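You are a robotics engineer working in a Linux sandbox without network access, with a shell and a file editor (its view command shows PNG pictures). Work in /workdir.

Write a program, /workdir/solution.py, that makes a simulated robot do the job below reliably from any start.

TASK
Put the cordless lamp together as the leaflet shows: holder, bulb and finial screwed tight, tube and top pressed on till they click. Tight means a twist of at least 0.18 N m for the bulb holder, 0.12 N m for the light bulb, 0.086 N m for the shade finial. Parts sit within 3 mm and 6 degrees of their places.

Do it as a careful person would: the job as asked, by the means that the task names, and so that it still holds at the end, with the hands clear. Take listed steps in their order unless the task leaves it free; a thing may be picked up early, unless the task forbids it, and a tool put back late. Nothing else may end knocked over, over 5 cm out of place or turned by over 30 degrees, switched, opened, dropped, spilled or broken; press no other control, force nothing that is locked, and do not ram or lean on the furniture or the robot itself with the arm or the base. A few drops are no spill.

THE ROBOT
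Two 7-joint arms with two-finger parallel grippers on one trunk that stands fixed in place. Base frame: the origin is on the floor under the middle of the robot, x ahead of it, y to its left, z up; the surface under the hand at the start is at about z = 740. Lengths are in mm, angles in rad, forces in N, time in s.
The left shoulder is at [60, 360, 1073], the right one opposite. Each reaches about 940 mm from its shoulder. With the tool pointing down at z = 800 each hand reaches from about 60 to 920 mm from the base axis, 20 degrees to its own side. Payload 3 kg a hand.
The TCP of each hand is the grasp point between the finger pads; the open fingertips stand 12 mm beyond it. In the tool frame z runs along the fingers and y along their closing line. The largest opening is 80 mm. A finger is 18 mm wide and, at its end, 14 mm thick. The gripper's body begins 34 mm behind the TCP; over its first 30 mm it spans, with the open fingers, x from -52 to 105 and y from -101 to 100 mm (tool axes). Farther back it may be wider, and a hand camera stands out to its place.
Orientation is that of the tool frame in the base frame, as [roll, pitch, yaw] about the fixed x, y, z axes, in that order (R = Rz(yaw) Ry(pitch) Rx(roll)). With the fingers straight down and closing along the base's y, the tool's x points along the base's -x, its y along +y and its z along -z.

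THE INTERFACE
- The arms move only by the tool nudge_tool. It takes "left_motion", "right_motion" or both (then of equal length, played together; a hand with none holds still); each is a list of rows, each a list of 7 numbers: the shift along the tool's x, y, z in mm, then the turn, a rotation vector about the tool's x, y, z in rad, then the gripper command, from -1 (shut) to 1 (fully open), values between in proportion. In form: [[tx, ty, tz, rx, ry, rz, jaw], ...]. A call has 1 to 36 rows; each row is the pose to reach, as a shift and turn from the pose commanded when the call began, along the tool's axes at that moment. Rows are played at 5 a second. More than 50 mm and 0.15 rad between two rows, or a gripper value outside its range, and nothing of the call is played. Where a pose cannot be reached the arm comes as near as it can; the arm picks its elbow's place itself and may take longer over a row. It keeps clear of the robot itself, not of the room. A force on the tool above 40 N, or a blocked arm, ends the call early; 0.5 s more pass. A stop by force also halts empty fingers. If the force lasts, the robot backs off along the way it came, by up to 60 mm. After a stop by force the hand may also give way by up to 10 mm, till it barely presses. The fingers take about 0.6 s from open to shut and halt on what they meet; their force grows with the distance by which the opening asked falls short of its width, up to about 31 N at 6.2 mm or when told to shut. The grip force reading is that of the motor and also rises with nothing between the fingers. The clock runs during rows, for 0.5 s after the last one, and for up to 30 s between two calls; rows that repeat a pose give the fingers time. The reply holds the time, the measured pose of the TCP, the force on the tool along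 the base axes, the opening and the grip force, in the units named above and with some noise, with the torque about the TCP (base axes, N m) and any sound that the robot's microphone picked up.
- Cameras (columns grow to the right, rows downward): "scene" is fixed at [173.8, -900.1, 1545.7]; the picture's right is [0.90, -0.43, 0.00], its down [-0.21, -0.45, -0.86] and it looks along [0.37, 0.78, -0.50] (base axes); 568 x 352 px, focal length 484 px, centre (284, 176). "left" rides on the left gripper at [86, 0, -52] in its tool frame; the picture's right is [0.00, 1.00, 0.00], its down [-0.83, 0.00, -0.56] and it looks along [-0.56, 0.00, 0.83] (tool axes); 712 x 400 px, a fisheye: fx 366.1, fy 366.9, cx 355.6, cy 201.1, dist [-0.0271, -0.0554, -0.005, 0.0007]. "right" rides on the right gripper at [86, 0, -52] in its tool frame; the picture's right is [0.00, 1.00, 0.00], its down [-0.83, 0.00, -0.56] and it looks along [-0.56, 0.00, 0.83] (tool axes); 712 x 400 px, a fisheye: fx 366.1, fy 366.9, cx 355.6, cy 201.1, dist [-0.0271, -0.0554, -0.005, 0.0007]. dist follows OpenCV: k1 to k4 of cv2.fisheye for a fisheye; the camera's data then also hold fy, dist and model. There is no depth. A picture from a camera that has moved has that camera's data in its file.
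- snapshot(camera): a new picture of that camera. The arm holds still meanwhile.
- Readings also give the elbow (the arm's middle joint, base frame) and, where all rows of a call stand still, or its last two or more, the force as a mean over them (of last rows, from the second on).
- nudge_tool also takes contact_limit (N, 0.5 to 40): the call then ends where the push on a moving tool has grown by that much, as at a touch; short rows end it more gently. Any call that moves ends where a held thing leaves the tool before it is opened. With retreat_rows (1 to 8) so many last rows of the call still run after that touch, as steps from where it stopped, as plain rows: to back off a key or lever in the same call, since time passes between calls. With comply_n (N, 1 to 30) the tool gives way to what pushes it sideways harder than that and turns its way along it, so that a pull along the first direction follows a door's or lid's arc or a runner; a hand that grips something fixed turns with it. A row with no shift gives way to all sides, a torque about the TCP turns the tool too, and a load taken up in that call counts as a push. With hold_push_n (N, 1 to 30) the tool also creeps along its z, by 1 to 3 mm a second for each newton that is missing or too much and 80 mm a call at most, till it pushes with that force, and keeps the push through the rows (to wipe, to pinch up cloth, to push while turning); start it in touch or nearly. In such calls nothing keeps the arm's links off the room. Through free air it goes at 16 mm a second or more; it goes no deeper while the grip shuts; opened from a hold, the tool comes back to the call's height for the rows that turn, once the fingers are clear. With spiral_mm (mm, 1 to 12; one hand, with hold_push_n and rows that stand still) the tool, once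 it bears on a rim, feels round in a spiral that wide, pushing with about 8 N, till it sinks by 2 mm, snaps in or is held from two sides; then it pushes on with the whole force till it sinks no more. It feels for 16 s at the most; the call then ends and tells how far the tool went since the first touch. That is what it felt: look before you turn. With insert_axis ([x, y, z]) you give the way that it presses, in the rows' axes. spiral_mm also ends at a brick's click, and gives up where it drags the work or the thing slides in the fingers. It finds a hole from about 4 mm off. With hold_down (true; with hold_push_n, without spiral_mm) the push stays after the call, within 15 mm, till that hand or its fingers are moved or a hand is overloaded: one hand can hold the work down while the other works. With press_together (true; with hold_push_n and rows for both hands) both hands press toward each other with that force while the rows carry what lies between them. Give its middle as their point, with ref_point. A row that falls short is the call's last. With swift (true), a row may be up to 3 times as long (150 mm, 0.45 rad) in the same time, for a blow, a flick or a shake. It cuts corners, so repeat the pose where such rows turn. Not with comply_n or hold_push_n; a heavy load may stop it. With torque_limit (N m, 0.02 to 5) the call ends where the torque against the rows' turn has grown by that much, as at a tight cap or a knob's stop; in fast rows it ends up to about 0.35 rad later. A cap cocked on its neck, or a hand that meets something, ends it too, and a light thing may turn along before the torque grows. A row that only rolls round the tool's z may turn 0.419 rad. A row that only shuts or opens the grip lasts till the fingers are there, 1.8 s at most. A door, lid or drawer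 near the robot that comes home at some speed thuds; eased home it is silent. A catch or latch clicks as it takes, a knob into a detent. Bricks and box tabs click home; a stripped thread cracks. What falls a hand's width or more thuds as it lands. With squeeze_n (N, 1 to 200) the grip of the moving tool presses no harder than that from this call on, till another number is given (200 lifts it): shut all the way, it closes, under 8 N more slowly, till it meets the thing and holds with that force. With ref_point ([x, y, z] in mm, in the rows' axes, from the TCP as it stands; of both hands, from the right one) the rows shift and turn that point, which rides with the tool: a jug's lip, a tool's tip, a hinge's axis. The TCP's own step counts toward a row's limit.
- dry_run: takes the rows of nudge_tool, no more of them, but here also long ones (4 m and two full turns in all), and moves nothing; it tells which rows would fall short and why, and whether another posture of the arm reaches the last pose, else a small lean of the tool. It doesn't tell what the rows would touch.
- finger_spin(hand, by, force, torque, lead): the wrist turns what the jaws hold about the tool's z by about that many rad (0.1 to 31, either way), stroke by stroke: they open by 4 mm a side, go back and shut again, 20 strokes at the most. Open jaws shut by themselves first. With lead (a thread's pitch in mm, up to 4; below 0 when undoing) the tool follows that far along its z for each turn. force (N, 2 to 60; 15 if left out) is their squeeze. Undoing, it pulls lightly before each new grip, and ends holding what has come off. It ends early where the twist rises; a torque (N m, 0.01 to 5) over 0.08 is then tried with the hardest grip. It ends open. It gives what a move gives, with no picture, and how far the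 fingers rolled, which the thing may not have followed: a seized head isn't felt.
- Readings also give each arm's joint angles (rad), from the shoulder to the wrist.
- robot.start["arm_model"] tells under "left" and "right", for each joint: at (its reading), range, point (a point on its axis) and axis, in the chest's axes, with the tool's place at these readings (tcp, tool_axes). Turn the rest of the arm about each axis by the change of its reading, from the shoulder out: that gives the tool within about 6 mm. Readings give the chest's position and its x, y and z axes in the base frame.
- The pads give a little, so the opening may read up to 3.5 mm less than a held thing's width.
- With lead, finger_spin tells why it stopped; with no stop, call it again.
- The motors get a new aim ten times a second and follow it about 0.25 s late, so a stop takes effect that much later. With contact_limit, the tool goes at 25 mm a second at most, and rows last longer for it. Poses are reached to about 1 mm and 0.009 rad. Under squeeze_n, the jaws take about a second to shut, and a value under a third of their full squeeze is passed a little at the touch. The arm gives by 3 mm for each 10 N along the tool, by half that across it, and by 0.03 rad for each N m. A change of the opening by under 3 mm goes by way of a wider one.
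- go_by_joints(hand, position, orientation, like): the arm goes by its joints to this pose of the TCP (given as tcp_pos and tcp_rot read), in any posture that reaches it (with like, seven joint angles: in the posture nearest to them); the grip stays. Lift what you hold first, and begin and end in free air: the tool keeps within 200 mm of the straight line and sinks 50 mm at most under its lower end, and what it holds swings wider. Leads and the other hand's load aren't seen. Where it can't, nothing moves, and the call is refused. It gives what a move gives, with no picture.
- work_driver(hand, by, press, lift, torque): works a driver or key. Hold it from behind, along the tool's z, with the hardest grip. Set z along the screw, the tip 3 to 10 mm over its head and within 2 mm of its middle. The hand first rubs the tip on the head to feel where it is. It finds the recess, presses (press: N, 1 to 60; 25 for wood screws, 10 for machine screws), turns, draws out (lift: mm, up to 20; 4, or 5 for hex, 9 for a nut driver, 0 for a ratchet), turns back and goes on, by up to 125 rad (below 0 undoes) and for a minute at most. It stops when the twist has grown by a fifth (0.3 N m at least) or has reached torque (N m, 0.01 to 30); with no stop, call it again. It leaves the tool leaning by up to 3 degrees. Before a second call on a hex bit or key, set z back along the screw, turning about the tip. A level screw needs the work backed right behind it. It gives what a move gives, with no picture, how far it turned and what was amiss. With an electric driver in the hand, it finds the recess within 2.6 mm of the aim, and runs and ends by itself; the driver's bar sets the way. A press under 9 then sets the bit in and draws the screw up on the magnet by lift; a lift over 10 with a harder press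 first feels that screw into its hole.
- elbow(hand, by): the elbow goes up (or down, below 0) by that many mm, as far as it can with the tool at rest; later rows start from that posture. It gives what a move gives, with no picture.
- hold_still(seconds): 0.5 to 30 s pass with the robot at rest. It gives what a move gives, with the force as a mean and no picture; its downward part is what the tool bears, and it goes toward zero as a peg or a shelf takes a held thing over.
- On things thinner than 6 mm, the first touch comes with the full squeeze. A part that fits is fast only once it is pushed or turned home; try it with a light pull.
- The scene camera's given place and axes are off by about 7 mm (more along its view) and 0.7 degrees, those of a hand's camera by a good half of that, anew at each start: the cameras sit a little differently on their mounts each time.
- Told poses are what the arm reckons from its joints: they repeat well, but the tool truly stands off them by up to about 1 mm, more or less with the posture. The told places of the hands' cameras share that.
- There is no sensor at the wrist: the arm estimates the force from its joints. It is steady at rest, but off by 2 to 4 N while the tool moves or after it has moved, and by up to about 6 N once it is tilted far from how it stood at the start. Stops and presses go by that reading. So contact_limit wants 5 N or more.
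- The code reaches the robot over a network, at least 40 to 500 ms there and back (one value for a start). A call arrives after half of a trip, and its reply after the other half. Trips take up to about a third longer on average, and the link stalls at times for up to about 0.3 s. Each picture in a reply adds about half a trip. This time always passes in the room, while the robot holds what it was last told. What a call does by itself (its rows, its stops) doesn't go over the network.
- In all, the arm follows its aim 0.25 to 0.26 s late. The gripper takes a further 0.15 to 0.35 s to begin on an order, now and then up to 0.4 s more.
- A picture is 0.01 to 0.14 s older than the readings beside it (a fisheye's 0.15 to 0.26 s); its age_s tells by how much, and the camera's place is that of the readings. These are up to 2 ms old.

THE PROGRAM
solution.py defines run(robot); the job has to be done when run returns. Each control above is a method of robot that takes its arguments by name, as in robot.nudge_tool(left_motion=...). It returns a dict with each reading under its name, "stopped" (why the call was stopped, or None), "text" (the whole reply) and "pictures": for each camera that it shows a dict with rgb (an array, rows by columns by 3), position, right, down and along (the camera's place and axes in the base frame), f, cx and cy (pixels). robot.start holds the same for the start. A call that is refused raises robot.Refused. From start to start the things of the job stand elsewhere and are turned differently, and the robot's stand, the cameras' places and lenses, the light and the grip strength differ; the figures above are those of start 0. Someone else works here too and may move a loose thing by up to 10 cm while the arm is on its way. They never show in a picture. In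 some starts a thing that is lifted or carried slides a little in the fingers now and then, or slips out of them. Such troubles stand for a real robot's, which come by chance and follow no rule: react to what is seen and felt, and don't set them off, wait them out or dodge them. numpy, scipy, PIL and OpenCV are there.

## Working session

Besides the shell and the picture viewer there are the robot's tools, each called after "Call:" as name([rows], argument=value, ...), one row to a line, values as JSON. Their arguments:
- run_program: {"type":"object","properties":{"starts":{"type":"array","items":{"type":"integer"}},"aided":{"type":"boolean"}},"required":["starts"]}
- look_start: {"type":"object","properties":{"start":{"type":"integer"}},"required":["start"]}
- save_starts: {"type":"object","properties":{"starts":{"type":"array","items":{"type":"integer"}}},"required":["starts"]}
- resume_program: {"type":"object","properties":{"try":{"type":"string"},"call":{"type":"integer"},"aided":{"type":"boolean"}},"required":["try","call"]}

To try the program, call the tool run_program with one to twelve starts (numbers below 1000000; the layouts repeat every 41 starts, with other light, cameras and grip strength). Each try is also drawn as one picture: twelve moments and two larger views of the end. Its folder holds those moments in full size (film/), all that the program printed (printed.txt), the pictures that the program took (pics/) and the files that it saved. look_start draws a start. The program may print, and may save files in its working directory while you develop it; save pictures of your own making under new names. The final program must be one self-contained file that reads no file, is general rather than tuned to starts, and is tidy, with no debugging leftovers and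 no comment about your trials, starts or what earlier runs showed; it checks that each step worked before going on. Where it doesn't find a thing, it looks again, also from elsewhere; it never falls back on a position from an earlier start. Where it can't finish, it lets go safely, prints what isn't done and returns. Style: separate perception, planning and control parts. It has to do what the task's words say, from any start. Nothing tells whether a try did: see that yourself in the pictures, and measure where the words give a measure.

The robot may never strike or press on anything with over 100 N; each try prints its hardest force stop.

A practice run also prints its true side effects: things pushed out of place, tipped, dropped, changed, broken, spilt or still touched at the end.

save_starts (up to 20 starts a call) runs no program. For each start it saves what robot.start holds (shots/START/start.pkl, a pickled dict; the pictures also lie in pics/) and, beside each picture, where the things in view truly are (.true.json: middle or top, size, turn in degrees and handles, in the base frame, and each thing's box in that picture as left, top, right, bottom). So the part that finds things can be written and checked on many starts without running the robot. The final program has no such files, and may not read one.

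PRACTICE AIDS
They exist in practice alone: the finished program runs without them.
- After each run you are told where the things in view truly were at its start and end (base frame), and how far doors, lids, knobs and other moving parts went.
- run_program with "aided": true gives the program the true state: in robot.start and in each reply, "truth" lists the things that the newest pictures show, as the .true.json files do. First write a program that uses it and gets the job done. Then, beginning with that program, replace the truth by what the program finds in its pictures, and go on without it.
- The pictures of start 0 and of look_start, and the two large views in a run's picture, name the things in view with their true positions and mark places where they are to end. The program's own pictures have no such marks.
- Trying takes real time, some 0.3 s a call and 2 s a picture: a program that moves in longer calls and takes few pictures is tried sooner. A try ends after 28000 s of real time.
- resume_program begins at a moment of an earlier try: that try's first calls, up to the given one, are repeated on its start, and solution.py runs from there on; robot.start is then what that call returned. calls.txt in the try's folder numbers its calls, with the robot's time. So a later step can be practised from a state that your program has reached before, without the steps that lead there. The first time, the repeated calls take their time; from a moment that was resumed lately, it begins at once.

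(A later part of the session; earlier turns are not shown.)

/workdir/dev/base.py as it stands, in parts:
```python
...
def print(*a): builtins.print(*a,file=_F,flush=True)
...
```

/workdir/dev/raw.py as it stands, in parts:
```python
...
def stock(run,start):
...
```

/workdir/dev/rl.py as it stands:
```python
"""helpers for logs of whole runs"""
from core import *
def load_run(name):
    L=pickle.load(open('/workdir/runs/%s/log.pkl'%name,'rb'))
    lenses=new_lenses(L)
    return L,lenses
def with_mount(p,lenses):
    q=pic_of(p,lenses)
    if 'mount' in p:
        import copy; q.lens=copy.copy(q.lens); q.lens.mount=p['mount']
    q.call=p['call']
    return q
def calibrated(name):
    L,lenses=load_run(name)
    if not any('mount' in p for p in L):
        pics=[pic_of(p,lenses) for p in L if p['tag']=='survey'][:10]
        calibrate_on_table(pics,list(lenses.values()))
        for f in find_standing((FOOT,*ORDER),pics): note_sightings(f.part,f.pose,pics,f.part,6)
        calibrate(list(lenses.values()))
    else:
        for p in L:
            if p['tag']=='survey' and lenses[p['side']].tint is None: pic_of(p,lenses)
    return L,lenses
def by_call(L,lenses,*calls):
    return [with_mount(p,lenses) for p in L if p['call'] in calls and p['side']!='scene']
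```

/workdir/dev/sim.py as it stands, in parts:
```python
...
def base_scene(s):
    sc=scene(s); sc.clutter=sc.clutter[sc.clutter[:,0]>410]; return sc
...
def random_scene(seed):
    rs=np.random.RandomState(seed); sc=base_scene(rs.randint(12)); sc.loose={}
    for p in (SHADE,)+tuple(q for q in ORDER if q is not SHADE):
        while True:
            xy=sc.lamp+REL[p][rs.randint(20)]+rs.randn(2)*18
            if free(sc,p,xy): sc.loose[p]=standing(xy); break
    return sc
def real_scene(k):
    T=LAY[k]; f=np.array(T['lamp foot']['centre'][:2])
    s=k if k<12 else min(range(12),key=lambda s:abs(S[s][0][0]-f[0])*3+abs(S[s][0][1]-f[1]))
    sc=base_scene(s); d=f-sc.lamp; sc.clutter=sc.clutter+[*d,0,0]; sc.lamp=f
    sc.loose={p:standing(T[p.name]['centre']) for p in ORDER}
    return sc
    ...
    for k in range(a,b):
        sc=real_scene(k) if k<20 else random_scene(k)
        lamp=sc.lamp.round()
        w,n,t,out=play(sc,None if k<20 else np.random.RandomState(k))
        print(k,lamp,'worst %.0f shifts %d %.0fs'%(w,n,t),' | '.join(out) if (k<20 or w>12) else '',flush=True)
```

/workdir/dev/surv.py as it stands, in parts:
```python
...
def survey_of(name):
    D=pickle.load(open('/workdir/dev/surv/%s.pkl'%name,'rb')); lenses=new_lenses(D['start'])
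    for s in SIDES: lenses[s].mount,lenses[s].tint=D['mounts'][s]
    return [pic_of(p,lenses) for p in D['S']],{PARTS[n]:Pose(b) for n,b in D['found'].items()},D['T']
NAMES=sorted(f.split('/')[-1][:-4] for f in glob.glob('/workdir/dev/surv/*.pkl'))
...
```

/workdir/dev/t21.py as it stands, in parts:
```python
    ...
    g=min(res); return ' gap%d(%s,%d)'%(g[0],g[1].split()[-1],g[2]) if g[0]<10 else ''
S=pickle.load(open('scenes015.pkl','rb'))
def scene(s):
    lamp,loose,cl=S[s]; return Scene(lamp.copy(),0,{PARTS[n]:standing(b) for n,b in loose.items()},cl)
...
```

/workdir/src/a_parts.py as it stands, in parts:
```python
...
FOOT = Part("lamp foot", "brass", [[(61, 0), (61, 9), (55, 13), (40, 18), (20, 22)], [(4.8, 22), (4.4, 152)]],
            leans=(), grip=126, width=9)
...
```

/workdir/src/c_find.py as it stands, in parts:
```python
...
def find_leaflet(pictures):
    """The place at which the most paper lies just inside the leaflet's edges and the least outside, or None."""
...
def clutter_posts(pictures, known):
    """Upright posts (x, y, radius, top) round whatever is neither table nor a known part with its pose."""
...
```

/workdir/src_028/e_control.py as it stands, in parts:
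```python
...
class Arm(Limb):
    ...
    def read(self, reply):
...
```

```bash
cd /workdir/dev; cat > t48.py <<'EOF'
"""scenes of the 31 known layouts with the present clutter map"""
from surv import *
from raw import stock
out={}
for n in NAMES:
    k=int(n.split('start')[1])%41
    if k in out: continue
    pics,found,T=survey_of(n); cl=clutter_posts(pics,found.items()); lamp=found.pop(FOOT).base[:2]
    out[k]=lamp,{p.name:v.base for p,v in found.items()},cl
for k in range(20,31):
    sc,_,_,pics=stock('028_start%d'%k,k); out[k]=sc.lamp,{p.name:v.base for p,v in sc.loose.items()},sc.clutter; print(k,len(sc.loose),find_leaflet(pics))
pickle.dump(out,open('scenes031.pkl','wb'))
EOF
python3 t48.py
sed -i "s/scenes015.pkl/scenes031.pkl/" t21.py
python3 - <<'EOF'
s=open('sim.py').read()
s=s.replace("base_scene(rs.randint(12))","base_scene(rs.randint(31))").replace("sc=real_scene(k) if k<20 else random_scene(k)","sc=scene(k) if k<31 else random_scene(k)").replace("None if k<20 else np","None if k<31 else np").replace("(k<20 or w>12)","(k<31 or w>12)")
open('sim.py','w').write(s)
EOF
export OMP_NUM_THREADS=1 OPENBLAS_NUM_THREADS=1; (timeout 450 python3 sim.py 0 16 > s1.txt 2>&1 & timeout 450 python3 sim.py 16 31 > s2.txt 2>&1; wait); cat s1.txt s2.txt
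```

```text
20 11 [842.    50.    -0.01]
21 11 [830.    98.     0.05]
22 11 [894.  48.   0.]
23 11 [912.    66.    -0.13]
24 11 [838.   -60.     0.01]
25 11 [816.     8.    -0.04]
26 11 [844.  98.  -0.]
27 11 [826.   -62.    -0.04]
28 11 [844. 148.   0.]
29 11 [830.   -44.    -0.02]
30 11 [776.   202.     0.03]
0 [778. 150.] worst 5 shifts 3 17s [vase] tube l c3.0 y-5 t0 ->[480. 160.] y-25 t0 | top r c4.5 y115 t0 ->[ 500. -160.] y24 t0 | shade r c5.1 y11 t-16 ->[ 480. -200.] y-39 t-16
1 [779. -51.] worst 3 shifts 1 12s holder l c3.0 y-8 t0 ->[560. 100.] y-27 t0
2 [730. 100.] worst 15 shifts 3 17s [disc] tube r c3.1 y56 t0 ->[ 500. -160.] y24 t0 | [disc] top r c15.3 y205 t29 ->[460. -20.] y40 t29 gap1(lamp,6) | finial l c4.4 y-1 t-8 ->[480.  20.] y21 t-8
3 [679.   1.] worst 2 shifts 0 15s 
4 [679. -50.] worst 5 shifts 1 19s top r c5.4 y-42 t16 ->[ 480. -300.] y8 t16
5 [729.  99.] worst 4 shifts 2 21s [top] shade r c3.0 y15 t0 ->[ 480. -220.] y18 t0 | top r c4.2 y-35 t0 ->[480.  80.] y76 t0
6 [679.  49.] worst 3 shifts 0 17s 
7 [679.  -0.] worst 5 shifts 2 37s [shade] shade r c3.0 y10 t0 ->[ 680. -320.] y3 t0 | [shade] finial r c5.4 y-10 t-8 ->[ 480. -240.] y105 t-8 gap9(lamp,62)
8 [679. 150.] worst 2 shifts 0 17s 
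9 [729. -51.] worst 8 shifts 1 18s [dish] tube r c7.5 y54 t-23 ->[500.  60.] y-16 t-23
10 [678.  50.] worst 7 shifts 1 34s [shade] finial r c6.9 y20 t0 ->[ 500. -200.] y19 t0 gap2(shade,33)
11 [729. 148.] worst 13 shifts 1 14s [disc] finial l c13.2 y-155 t29 ->[460.  20.] y-70 t29 gap5(lamp,62)
12 [729. 100.] worst 8 shifts 4 19s [bulb] tube l c3.3 y-21 t0 ->[740. 360.] y0 t0 | bulb l c4.5 y-11 t-8 ->[580. 320.] y-34 t-8 | shade r c7.9 y7 t-29 ->[ 480. -180.] y-66 t-29 | finial r c5.5 y100 t-8 ->[ 520. -140.] y-34 t-8
13 [677. -51.] worst 1 shifts 0 14s 
14 [678. 149.] worst 1 shifts 0 12s 
15 [679.  51.] worst 1 shifts 0 13s 
16 [679.   0.] worst 7 shifts 1 17s holder l c7.1 y-78 t-23 ->[700. 360.] y-59 t-23
17 [729.  98.] worst 3 shifts 1 17s [vase] tube l c3.1 y6 t0 ->[480. 360.] y0 t0
18 [678.  51.] worst 3 shifts 1 19s [holder] tube l c3.0 y-35 t0 ->[600. 300.] y-6 t0
19 [728. -48.] worst 9 shifts 1 14s [disc] finial l c9.3 y-24 t-23 ->[440.   0.] y46 t-23 gap4(clutter,14)
20 [678.  50.] worst 5 shifts 1 20s [vase] bulb l c4.6 y-22 t-8 ->[580. 300.] y-36 t-8
21 [678. 100.] worst 4 shifts 2 38s [shade] shade r c3.0 y16 t0 ->[ 480. -200.] y20 t0 | [shade] finial r c4.3 y8 t-8 ->[440.   0.] y-46 t-8
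22 [730.  49.] worst 2 shifts 0 14s 
23 [778.  -1.] worst 7 shifts 1 13s holder l c7.2 y3 t-23 ->[500.  60.] y-124 t-23
24 [678. -51.] worst 4 shifts 1 19s [vase] finial r c4.3 y5 t0 ->[420. -80.] y37 t0
25 [679.  -1.] worst 4 shifts 1 23s finial r c4.4 y7 t-8 ->[ 600. -280.] y68 t-8
26 [679.  99.] worst 2 shifts 0 18s 
27 [679. -50.] worst 3 shifts 0 14s 
28 [679. 150.] worst 7 shifts 3 26s [vase] ring l c7.0 y0 t8 ->[500. 360.] y0 t8 gap6(lamp,55) | [tube] finial r c4.4 y49 t8 ->[ 500. -120.] y28 t8 | top r c5.3 y-15 t-8 ->[440.   0.] y-16 t-8
29 [679.   0.] worst 2 shifts 0 15s 
30 [678. 149.] worst 3 shifts 0 16s 
```

```bash
cd /workdir; ls; ls dev; wc -l src/*; awk 'length>120' src/*.py | head; python3 dev/unused.py
```

```text
dev
pics
runs
shots
solution.py
src
src_015
src_020
src_024
src_026
src_028
start0
view
base.py
brief.py
build.py
clut.png
clut2.png
core.py
data.py
e1.py
e10.py
e11.py
e12.py
e13.py
e14.py
e15.py
e16.py
e17.py
e18.py
e19.py
e2.py
e3.py
e4.py
e5.py
e6.py
e7.py
e8.py
e9.py
ed.py
exp_dry.py
exp_elbow.py
exp_fall.py
exp_over.py
exp_survey.py
fall.sh
falls.py
hooks.py
ins.py
lay.png
layouts.pkl
layouts.py
leaf.py
montage.py
mounts.pkl
prof.py
prof2.py
r1.pkl
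r2.pkl
raw.py
rect.py
rl.py
s1.txt
s2.txt
s26.pkl
scenes015.pkl
scenes031.pkl
seg.sh
sheet.py
sim.py
slid2.py
slides.py
surv
surv.py
t1.py
t10.py
t11.py
t12.py
t13.py
t14.py
t15.py
t16.py
t17.py
t18.py
t19.py
t2.py
t20.py
t21.py
t22.py
t23.py
t24.py
t25.py
t26.py
t27.py
t28.py
t29.py
t3.py
t30.py
t31.py
t32.py
t33.py
t34.py
t35.py
t36.py
t37.py
t38.py
t4.py
t40.py
t41.py
t42.py
t43.py
t44.py
t45.py
t46.py
t47.py
t48.py
t5.py
t6.py
t7.py
t8.py
t9.py
unused.py
x.png
  158 src/a_parts.py
  273 src/b_percep.py
  310 src/c_find.py
  486 src/d_plan.py
  626 src/e_control.py
 1853 total
```

```bash
cd /workdir; cat src/d_plan.py
```

```text
# ======================================================================================
# Planning
# ======================================================================================

DOWN = np.diag([-1.0, 1.0, -1.0])
FINGERTIP = 12.0                    # how far the fingers stand beyond the TCP
PALM = 34.0                         # how far the gripper's body begins behind it
LONGEST_STRETCH = 714.0             # from shoulder to wrist
UPPER_ARM, LOWER_ARM = 326.6, 392.8
LAST_JOINT = (-3.65, 2.08)
FOREARM = np.array([(length, share * aside) for length, aside in ((0, 72), (45, 68), (90, 56), (135, 36))
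                    for share in (-1, -0.5, 0, 0.5, 1)] + [(length, 0) for length in (180, 225, 270, 320)])
HOMES = {"left": np.array([400.0, 330.0, TABLE + 320]), "right": np.array([360.0, -480.0, TABLE + 320])}


def swing(yaw, tilt):
    """A tilt about the fingers' closing line, then a yaw about the vertical."""
    (cy, ct), (sy, st) = np.cos([yaw, tilt]), np.sin([yaw, tilt])
    return np.array([[cy * ct, -sy, cy * st], [sy * ct, cy, sy * st], [-st, 0.0, ct]])


@dataclass
class Stance:
    """A pose of a hand whose closing line is level. The yaw is not wrapped: it tells how the wrist is wound."""
    point: np.ndarray
    yaw: float = 0.0
    tilt: float = 0.0

    @property
    def axes(self):
        return swing(self.yaw, self.tilt) @ DOWN

    def raised(self, by):
        return Stance(self.point + by * UP, self.yaw, self.tilt)

    def at_height(self, z):
        return self.raised(z - self.point[2])

    def likeness(self, other):
        """1 for much the same stance, and somewhat less for one that only has its fingertips in the same places."""
        if np.linalg.norm(self.point - other.point) > 25 or abs(np.sin(self.yaw - other.yaw)) > 0.4:
            return 0.0
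        return 1.0 if abs(self.yaw - other.yaw) < 0.5 and abs(self.tilt - other.tilt) < 0.2 else 0.75

    def toward(self, other, share):
        return Stance(*(a + share * (b - a) for a, b in zip(vars(self).values(), vars(other).values())))


def divided(stances, stride, turn):
    """The way on from the first stance through the others, in steps that shift and turn no farther than this."""
    steps = []
    for start, end in itertools.pairwise(stances):
        count = max(np.linalg.norm(end.point - start.point) / stride,
                    np.hypot(end.yaw - start.yaw, end.tilt - start.tilt) / turn)
        steps += [start.toward(end, share) for share in np.linspace(0, 1, int(count) + 2)[1:]]
    return steps


@functools.cache
def hand_balls(opening):
    """Balls (x, y, z, radius) in the tool's axes that fill the hand, the two fingertips first."""
    finger = (7, 3, 9), (9, -12, 11), (17, -26, 12)
    balls = [(0, side * (opening / 2 + y), z, r) for y, z, r in finger for side in (-1, 1)]
    balls += [(x, y, -PALM - 5, 5) for x in (-47, -20, 7, 32) for y in np.linspace(-96, 96, 9)]
    balls += [(x, y, -PALM - 5, 5) for x in (55, 78, 100) for y in (-25, 0, 25)]
    balls += [(-5, y, -75, 38) for y in (-63, -21, 21, 63)] + [(80, 0, -68, 30), (58, 0, -120, 34)]
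    balls += [(0, 0, z, 54) for z in range(-115, -240, -30)]
    return np.array(balls, float)


class Limb:
    """The geometry of one arm."""

    def __init__(self, side, shoulder):
        self.side, self.shoulder = side, shoulder
        self.winding = 1.0 if side == "left" else -1.0
        self.home = Stance(HOMES[side])
        x, y, _ = HOMES["right" if side == "left" else "left"]
        self.other_hand = np.array([x - 40, y, 150.0, np.inf])      # a post round it where it is parked

    def bearing(self, point):
        return float(np.arctan2(point[1] - self.shoulder[1], point[0] - self.shoulder[0]))

    def wrist(self, stance):
        along = stance.axes[:, 2]
        flange = stance.point - 207 * along
        back = self.shoulder - flange
        return flange + 88 * unit(back - (back @ along) * along)

    def reaches(self, xy):
        """Whether the hand can get to a place on the table in some stance."""
        return xy[0] > 260 and np.linalg.norm(xy - self.shoulder[:2]) < 900

    def stretch(self, stance):
        return float(np.linalg.norm(self.wrist(stance) - self.shoulder))

    def forearm(self, stance):
        """The way from the wrist to the raised elbow, and the way at right angles to it under the arm."""
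        back = self.shoulder - self.wrist(stance)
        span = np.linalg.norm(back)
        rise = np.arccos(min(1.0, (span ** 2 + LOWER_ARM ** 2 - UPPER_ARM ** 2) / (2 * span * LOWER_ARM)))
        back, over = back / span, unit(UP - back[2] * back / span ** 2)
        return np.cos(rise) * back + np.sin(rise) * over, np.sin(rise) * back - np.cos(rise) * over

    def bend(self, stance):
        """How far the wrist is bent down; it cannot be bent far the other way."""
        to_elbow, under = self.forearm(stance)
        return float(np.arctan2(stance.axes[:, 2] @ under, -stance.axes[:, 2] @ to_elbow)) - 0.21

    def folded(self, stance):
        """Whether the upper arm leans back; on a straight way to such a stance the elbow swings out sideways."""
        return np.linalg.norm((stance.point - self.shoulder)[:2]) < 520

    def posture(self, stance):
        """Roughly the joint angles for a stance with the elbow on top."""
        bearing = self.bearing(stance.point)
        return [-self.winding * bearing, 0.0, 0.0, 2.1, 0.0, 1.0, self.winding * float(stance.yaw - bearing)]

    def drawn_in(self, stance):
        """The stance, brought nearer to the shoulder as far as it is out of reach."""
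        inward = unit((self.shoulder - stance.point) * [1, 1, 0])
        while self.stretch(stance) > LONGEST_STRETCH:
            stance = Stance(stance.point + 2 * inward, stance.yaw, stance.tilt)
        return stance

    def yaws(self, point, first=None, step=np.pi / 12):
        """The yaws that the wrist allows at a point, in steps from the first."""
        bearing = self.bearing(point)
        yaws = (bearing if first is None else first) + step * np.arange(-20, 21)
        wound = self.winding * (yaws - bearing)
        return yaws[(wound > LAST_JOINT[0] + 0.4) & (wound < LAST_JOINT[1] - 0.4)]

    def balls(self, stance, opening):
        """Balls in the base frame that fill the hand, the wrist and the forearm."""
        hand = hand_balls(opening)
        wrist, forearm = self.wrist(stance), self.forearm(stance)[0]
        across = unit(np.cross(forearm, stance.axes[:, 2]))
        centres = np.vstack([stance.point + hand[:, :3] @ stance.axes.T, wrist + FOREARM @ [forearm, across]])
        return np.column_stack([centres, np.r_[hand[:, 3], np.full(len(FOREARM), 56.0)]])

    def cost(self, stance, opening, posts):
        """How awkward a stance is and how near it comes to things; infinite where it cannot be taken."""
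        stretch = self.stretch(stance)
        if stretch > LONGEST_STRETCH:
            return np.inf
        bend, balls, posts = self.bend(stance), self.balls(stance, opening), np.vstack([posts, self.other_hand])
        if bend < -0.35 or np.min(balls[2:, 2] - balls[2:, 3]) < TABLE + 2:
            return np.inf
        aside = np.hypot(balls[:, :1] - posts[:, 0], balls[:, 1:2] - posts[:, 1]) - posts[:, 2]
        above = balls[:, 2:3] - posts[:, 3]
        gaps = np.hypot(np.maximum(aside, 0), np.maximum(above, 0)) + np.minimum(np.maximum(aside, above), 0)
        gaps = gaps.min(axis=1, initial=np.inf) - balls[:, 3]
        if gaps.min() < 0:
            return np.inf
        crowding = np.sum((np.maximum(14 - gaps, 0) / 7) ** 2) + 0.5 * ramp(gaps.min(), 35, 10)
        posture = 0.2 * (stance.yaw - self.bearing(stance.point)) ** 2 + 4 * stance.tilt ** 2 + 1.5 * abs(stance.tilt)
        return crowding + posture + 1.5 * ramp(stretch, 670, LONGEST_STRETCH) ** 2 + 4 * ramp(bend, 0.35, -0.35) ** 2


@dataclass
class Hold:
    """A part in a hand: its underside in the tool's axes, and the hand's tilt at which it is upright."""
    part: Part
    base: np.ndarray
    slant: float
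    opening: float              # of the fingers before and after
    kept_tilt: float = None     # a lying part that is gripped askew can only be carried as it lay

    @property
    def axis(self):
        return DOWN @ swing(0.0, -self.slant) @ UP

    def stance(self, xy, height, yaw, tilt=None):
        """The hand's stance with the part's middle over xy and its lowest point at a height over the table."""
        stance = Stance(np.zeros(3), yaw, self.slant if tilt is None else tilt)
        middle = [*xy, TABLE + height + self.part.rest_height(stance.tilt - self.slant)]
        stance.point = middle - stance.axes @ (self.base + self.part.middle * self.axis)
        return stance

    def shortfall(self, tilt):
        """How far over the table the part still is when the hand is as low as it can go."""
        balls, stance = hand_balls(self.opening)[2:], self.stance((0, 0), 0.0, 0.0, tilt)
        depth = max(np.max(balls[:, 3] - balls[:, :3] @ stance.axes[2]) + 2.1, fingertip_depth(tilt))
        return max(0.0, TABLE + depth - stance.point[2])

    def on_table(self, xy, yaw, tilt):
        return self.stance(xy, self.shortfall(tilt), yaw, tilt)

    def releases(self):
        """The tilts at which the part can be let go on the table, the most upright first.

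        A disc can only be turned over if it is let go a little above the table.
        """
        tilts = np.linspace(self.slant, 0.0, int(abs(self.slant) / 0.06) + 1)
        tilts = tilts[abs(tilts) < 1.55] if self.kept_tilt is None else [self.kept_tilt]
        leeway = 30.0 if self.part.flat and abs(self.slant) > 2 else 0.0
        return [float(tilt) for tilt in tilts if self.shortfall(tilt) <= leeway]

    def toppling(self, tilt):
        """The cost of letting go at a tilt at which the part is not upright; if it cannot stand, it had best lie."""
        part, lean = self.part, abs(tilt - self.slant)
        topples = np.arctan2(part.profile[0, 0], part.middle)
        lying = [45 + 15 * abs(lean - rest) for rest in np.radians(part.leans) if rest < 3 and not part.flat]
        return min([60 * ramp(lean, 0.7 * topples - 0.07, topples) ** 2 + 20 * lean, *lying])


def fingertip_depth(tilt):
    return FINGERTIP * np.cos(tilt) + 9 * abs(np.sin(tilt))


def grasp_of(part, pose, yaw, tilt):
    """The stance in which a hand takes a part, with palm and fingertips clear, and the hold that comes of it."""
    grip, width, kept_tilt = part.grip, part.width, None
    turn = wrapped(2 * (yaw - pose.heading)) / 2
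    if pose.lies and abs(turn) > 0.2:
        grip, kept_tilt = part.middle, tilt
        closing = np.array([-np.sin(yaw), np.cos(yaw), 0.0])
        ahead, behind = (part.extent(grip, np.arccos(way * closing @ pose.axis)) for way in (1, -1))
        width, between_pads = ahead + behind, width / np.cos(turn) + 18 * abs(np.tan(turn))
        centre = pose.at(grip) + (width < between_pads) * (ahead - behind) / 2 * closing
        width, pose = min(width, between_pads), resting(part, centre[:2], pose.heading + turn, pose.lean)
    slant = tilt if pose.lean == 0 else wrapped(tilt - np.copysign(pose.lean, np.cos(yaw - pose.heading)))
    stance = Stance(pose.at(grip), yaw, tilt)
    stance.point -= max(part.extent(grip, slant) - PALM + 2.5, 4.0 * pose.lies) * stance.axes[:, 2]
    lowest = TABLE + (grip - FINGERTIP if pose.lean == 0 else 2.0)
    stance.point[2] = max(stance.point[2], lowest + fingertip_depth(tilt))
    opening = min(80.0, round(width) + 24.0) if width < 74 else 0.0
    return stance, Hold(part, stance.axes.T @ (pose.base - stance.point), slant, opening, kept_tilt)


def upright_hold(part):
    return grasp_of(part, standing((0, 0)), 0.0, 0.0)[1]


def posts_of(part, pose):
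    if pose.lean == 0:
        return [(*pose.base[:2], radius, pose.base[2] + top) for radius, top in part.terraces]
    middle = pose.at(part.middle)
    return [(*middle[:2], max(part.radius, 0.6 * part.height), middle[2] + part.extent(part.middle, pose.lean))]


@dataclass
class Scene:
    """What is believed to be on the table."""
    lamp: np.ndarray = None
    count: int = 0                                  # of the parts that are on the lamp
    loose: dict = field(default_factory=dict)       # the poses of the others
    clutter: np.ndarray = field(default_factory=lambda: np.zeros((0, 4)))
    unseen: set = field(default_factory=set)        # the parts that were not known when the clutter was mapped
    misses: list = field(default_factory=list)      # the stances in which a grasp has failed

    def things(self, without=()):
        """The known things with their poses; FOOT stands for the lamp."""
        lamp = [] if FOOT in without else [(lamp_with(self.count), standing(self.lamp))]
        return lamp + [(part, pose) for part, pose in self.loose.items() if part not in without]

    def posts(self, near, without=(), within=300.0):
        posts = np.vstack([self.clutter, *(posts_of(*thing) for thing in self.things(without))])
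        return posts[np.linalg.norm(posts[:, :2] - near[:2], axis=1) - posts[:, 2] < within]

    def chance(self, part, xy):
        """How likely it is that a part is there: not in another or in something tall, and hardly on clutter."""
        under = self.clutter[np.linalg.norm(self.clutter[:, :2] - xy, axis=1) < 12]
        others = [(other, pose.at(other.middle)[:2]) for other, pose in self.things(without=(part,))]
        if (np.any(under[:, 3] > TABLE + max(part.height, 2 * part.radius) + 30)
                or any(overlap(Find(part, standing(xy)), *other) for other in others)):
            return 0.0
        return 0.25 if len(under) and part not in self.unseen else 1.0

    def place(self, part, pose):
        """Notes where a part is; what was taken for clutter there is that part."""
        self.loose[part] = pose
        if part in self.unseen:
            apart = np.linalg.norm(self.clutter[:, :2] - pose.at(part.middle)[:2], axis=1)
            self.clutter = self.clutter[apart > max(part.radius, 0.6 * part.height) + 20]
            self.unseen.remove(part)

    def note_which_end(self, part, axis):
        """On its side the holder looks much the same either way round: its top is where it was when let go."""
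        pose = self.loose.get(part)
        if part is HOLDER and pose and pose.lies and pose.axis @ axis < 0:
            self.loose[part] = Pose(pose.at(part.height), -pose.axis)

    def skyline(self):
        if self.lamp is None:
            return TABLE + FOOT.height
        return max(post[3] for thing in self.things() for post in posts_of(*thing))

    def later(self, count):
        """The scene as it will be when so many parts are on the lamp."""
        loose = {part: self.loose[part] for part in ORDER[count:] if part in self.loose}
        return replace(self, count=count, loose=loose)

    def without(self, part):
        return replace(self, loose={other: pose for other, pose in self.loose.items() if other is not part})

    def pose_of(self, part):
        return standing(self.lamp) if part is FOOT else self.loose[part]


@dataclass
class Plan:
    """Take a part, and bring it over the lamp or to a free spot on the table."""
    cost: float
    limb: Limb
    grasp: Stance
    hold: Hold
    spot: np.ndarray        # None for the lamp
    yaw: float
    tilt: float


class Planner:
    UPRIGHT_TILTS = np.radians([0, -8, 8, -16, 16, -23, 23, -30, 30, -37, 37, -44, 44])
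    ANY_TILTS = np.radians(np.arange(-44, 61, 4))
    SPOTS = np.array(list(itertools.product(np.arange(420.0, 761, 20), np.arange(-360.0, 361, 20))))
    DETOUR = 3.0        # the cost of setting a part down on the way

    def __init__(self, limbs):
        self.limbs = limbs

    def grasps(self, scene, part):
        """For each arm, tilt and way round, the best grasp: (cost, limb, stance, hold)."""
        pose = scene.pose_of(part)
        posts = scene.posts(pose.base, without=(part,))
        found = {}
        for limb in self.limbs:
            yaws = limb.yaws(pose.base, pose.heading if pose.lies else None)
            for yaw, tilt in itertools.product(yaws, self.UPRIGHT_TILTS if pose.lean == 0 else self.ANY_TILTS):
                stance, hold = grasp_of(part, pose, yaw, tilt)
                cost = limb.cost(stance, hold.opening, posts) if hold.opening else np.inf
                cost += self.DETOUR * (sum(map(stance.likeness, scene.misses)) ** 2 + 2 * (hold.kept_tilt is not None))
                key = limb, tilt, round(hold.slant, 2), hold.kept_tilt
                if cost < found.get(key, [np.inf])[0]:
                    found[key] = cost, limb, stance, hold
        return sorted(found.values(), key=lambda grasp: grasp[0] + (self.righting(grasp[3]) if pose.lean else 0.0))

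    @staticmethod
    def righting(hold):
        """The least that it will cost to set a fallen part down from this hold."""
        return min((hold.toppling(tilt) + 3 * tilt ** 2 for tilt in hold.releases()), default=np.inf)

    def mounting(self, scene, limb, hold):
        """The best yaw in which an arm puts a held part on the lamp: (cost, yaw)."""
        part, options = hold.part, [(np.inf, 0.0)]
        if abs(hold.slant) <= (0.01 if part.fixing != "loose" else 0.45):
            posts = scene.posts(scene.lamp, without=(part, FOOT))
            for yaw in limb.yaws(scene.lamp):
                above = hold.stance(scene.lamp, lamp_with(scene.count).height + 5, yaw)
                if limb.stretch(above) < LONGEST_STRETCH:
                    options.append((limb.cost(hold.stance(scene.lamp, part.lands, yaw), hold.opening, posts), yaw))
        return min(options)

    def mounting_plans(self, scene, part):
        if scene.pose_of(part).lean > 0:
            return []
        plans = []
        for cost, limb, stance, hold in self.grasps(scene, part):
            more, yaw = self.mounting(scene, limb, hold)
            plans.append(Plan(cost + more, limb, stance, hold, None, yaw, hold.slant))
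        return sorted((plan for plan in plans if plan.cost < np.inf), key=lambda plan: plan.cost)

    def free_spot(self, scene, part, limb, failed=()):
        """A new and roomy place in easy reach of this arm, and of one that reaches the lamp well."""
        lamp_limb = min(self.limbs, key=lambda other: np.linalg.norm(scene.lamp - other.shoulder[:2]))
        if np.linalg.norm(scene.lamp - limb.shoulder[:2]) < 745:
            lamp_limb = limb
        pose = scene.pose_of(part)
        posts = scene.posts(scene.lamp, without=(part,), within=np.inf)
        posts = np.vstack([posts, limb.other_hand, lamp_limb.other_hand])
        room = (np.linalg.norm(self.SPOTS[:, None] - posts[:, :2], axis=2) - posts[:, 2]).min(axis=1)
        far = np.max([np.linalg.norm(self.SPOTS - arm.shoulder[:2], axis=1) for arm in (limb, lamp_limb)], axis=0)
        from_lamp, from_part = (np.linalg.norm(self.SPOTS - xy, axis=1) for xy in (scene.lamp, pose.base[:2]))
        cost = (8 * ramp(room - part.radius, 110, 0) ** 2 + 10 * ramp(far, 680, 800) ** 2
                + 10 * ramp(from_lamp, 260, 100) ** 2 + ramp(self.SPOTS[:, 0], 500, 400) ** 2 + from_part / 600)
        cost[room < part.radius + 15] = np.inf
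        for spot in failed:
            cost[np.linalg.norm(self.SPOTS - spot, axis=1) < 80] = np.inf
        best = np.inf, self.SPOTS[np.argmin(cost)]
        for index in np.argsort(cost)[:40]:
            if cost[index] < best[0]:
                spot = self.SPOTS[index]
                near, hold = scene.posts(spot, without=(part,)), upright_hold(part)
                retaking = min(lamp_limb.cost(hold.stance(spot, 0.0, yaw), hold.opening, near)
                               for yaw in lamp_limb.yaws(spot, step=np.pi / 6))
                best = min(best, (cost[index] + retaking, spot), key=lambda option: option[0])
        return best[1]

    def setting_down(self, scene, limb, hold, spot):
        """The ways to set a held part down, as nearly upright as can be: (cost, yaw, tilt), the best first."""
        posts, options = scene.posts(spot, without=(hold.part,)), []
        for tilt in hold.releases():
            if hold.toppling(tilt) < min(options, default=[np.inf])[0]:
                for yaw in limb.yaws(spot, step=np.pi / 6):
                    cost = limb.cost(hold.on_table(spot, yaw, tilt), hold.opening, posts)
                    options.append((cost + hold.toppling(tilt), yaw, tilt))
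        return sorted(option for option in options if option[0] < np.inf)

    def shifting_plans(self, scene, part, spot=None):
        """Plans that set a part down upright on a free spot."""
        spots = {limb: self.free_spot(scene, part, limb) if spot is None else spot for limb in self.limbs}
        plans = [Plan(cost + more + self.DETOUR, limb, stance, hold, spots[limb], yaw, tilt)
                 for cost, limb, stance, hold in self.grasps(scene, part)[:10]
                 for more, yaw, tilt in self.setting_down(scene, limb, hold, spots[limb])[:4]]
        return sorted(plans, key=lambda plan: plan.cost)

    def crowding(self, scene, part):
        """The cost of the best grasp of a part."""
        return min((grasp[0] for grasp in self.grasps(scene, part)), default=np.inf)

    def effort(self, scene, part):
        """The cost of getting hold of a part, and the neighbour that is best shifted for that, if any."""
        best = self.crowding(scene, part), None
        if best[0] > 2 * self.DETOUR:
            for other, pose in scene.loose.items():
                if other is not part and np.linalg.norm(pose.base - scene.loose[part].base) < 260 + other.radius:
                    cost = self.crowding(scene.without(other), part) + self.DETOUR
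                    if cost < best[0]:
                        best = min(best, (cost + self.crowding(scene, other), other), key=lambda option: option[0])
        return best

    def in_the_way(self, scene, part):
        """A part that is better shifted first: it crowds this one, or the growing lamp would crowd it."""
        for other, pose in scene.loose.items():
            if other is not part and np.linalg.norm(pose.base[:2] - scene.lamp) < 300:
                in_its_turn = self.effort(scene.later(ORDER.index(other)), other)[0]
                if in_its_turn > 2 * self.DETOUR:
                    now, neighbour = self.effort(scene, other)
                    if (now + self.DETOUR < in_its_turn
                            and now + 0.5 < self.effort(scene.later(scene.count + 1), other)[0]):
                        return neighbour or other
        return self.effort(scene, part)[1]

    def plans(self, scene, part):
        """The ways to bring a part onto the lamp or a step nearer to it, the best first."""
        later = min(self.DETOUR, *(self.mounting(scene, limb, upright_hold(part))[0] for limb in self.limbs))
        shifts = [replace(plan, cost=plan.cost + later) for plan in self.shifting_plans(scene, part)]
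        return sorted(self.mounting_plans(scene, part) + shifts, key=lambda plan: plan.cost)

    def foot_place(self, scene):
        """Where the foot must go so that an arm can screw on its highest part, or None if it may stay."""
        def stretch(xy):
            highest = Stance(np.array([*xy, TABLE + FINIAL.brink + FINIAL.grip + 5]))
            return min(limb.stretch(highest) for limb in self.limbs)

        if stretch(scene.lamp) < LONGEST_STRETCH - 12:
            return None
        posts = scene.posts(scene.lamp, without=(FOOT,))

        def cost(xy):
            room = np.min(np.linalg.norm(posts[:, :2] - xy, axis=1) - posts[:, 2], initial=200.0) - FOOT.radius
            return ramp(stretch(xy), LONGEST_STRETCH - 30, LONGEST_STRETCH) ** 2 + 0.7 * ramp(room, 40, 0) ** 2

        return min((scene.lamp + step * way[:2] for way in CIRCLE for step in (25, 40)), key=cost)

    def views_round(self, scene, limb, xy, count):
        """Stances from which an arm's camera sees a place closely, from sides as far apart as is safe."""
        posts, bearing = scene.posts(xy, within=500.0), limb.bearing(xy)

        def view(turn, back):
            yaw = bearing + turn
            x, y = xy - 64 * np.array([np.cos(yaw), np.sin(yaw)]) + back * unit(limb.home.point[:2] - xy)
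            return limb.drawn_in(Stance(np.array([max(x, 350.0), y, scene.skyline() + 45]), yaw))

        def nearest_to(wish):
            def cost(option):
                return limb.cost(view(*option), 80.0, posts) + 3 * abs(option[0] - wish) + option[1] / 10

            return view(*min(itertools.product((wish, wish / 2, 0.0), (200, 100, 50, 0)), key=cost))

        return [nearest_to(wish) for wish in np.linspace(-0.9, 0.9, count)]

    def way(self, scene, limb, start, goal, hold=None):
        """Stances that lead from start to goal: straight up, across over everything, and straight down."""
        def hangs(stance):
            balls = limb.balls(stance, 80.0)
            lowest = np.min(balls[:, 2] - balls[:, 3])
            if hold:
                middle = stance.point + stance.axes @ (hold.base + hold.part.middle * hold.axis)
                lowest = min(lowest, middle[2] - hold.part.rest_height(stance.tilt - hold.slant))
            return stance.point[2] - lowest

        height = scene.skyline() + 25 + max(hangs(start.toward(goal, share)) for share in (0.0, 0.5, 1.0))
        return [limb.drawn_in(end.at_height(max(height, end.point[2]))) for end in (start, goal)] + [goal]
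```

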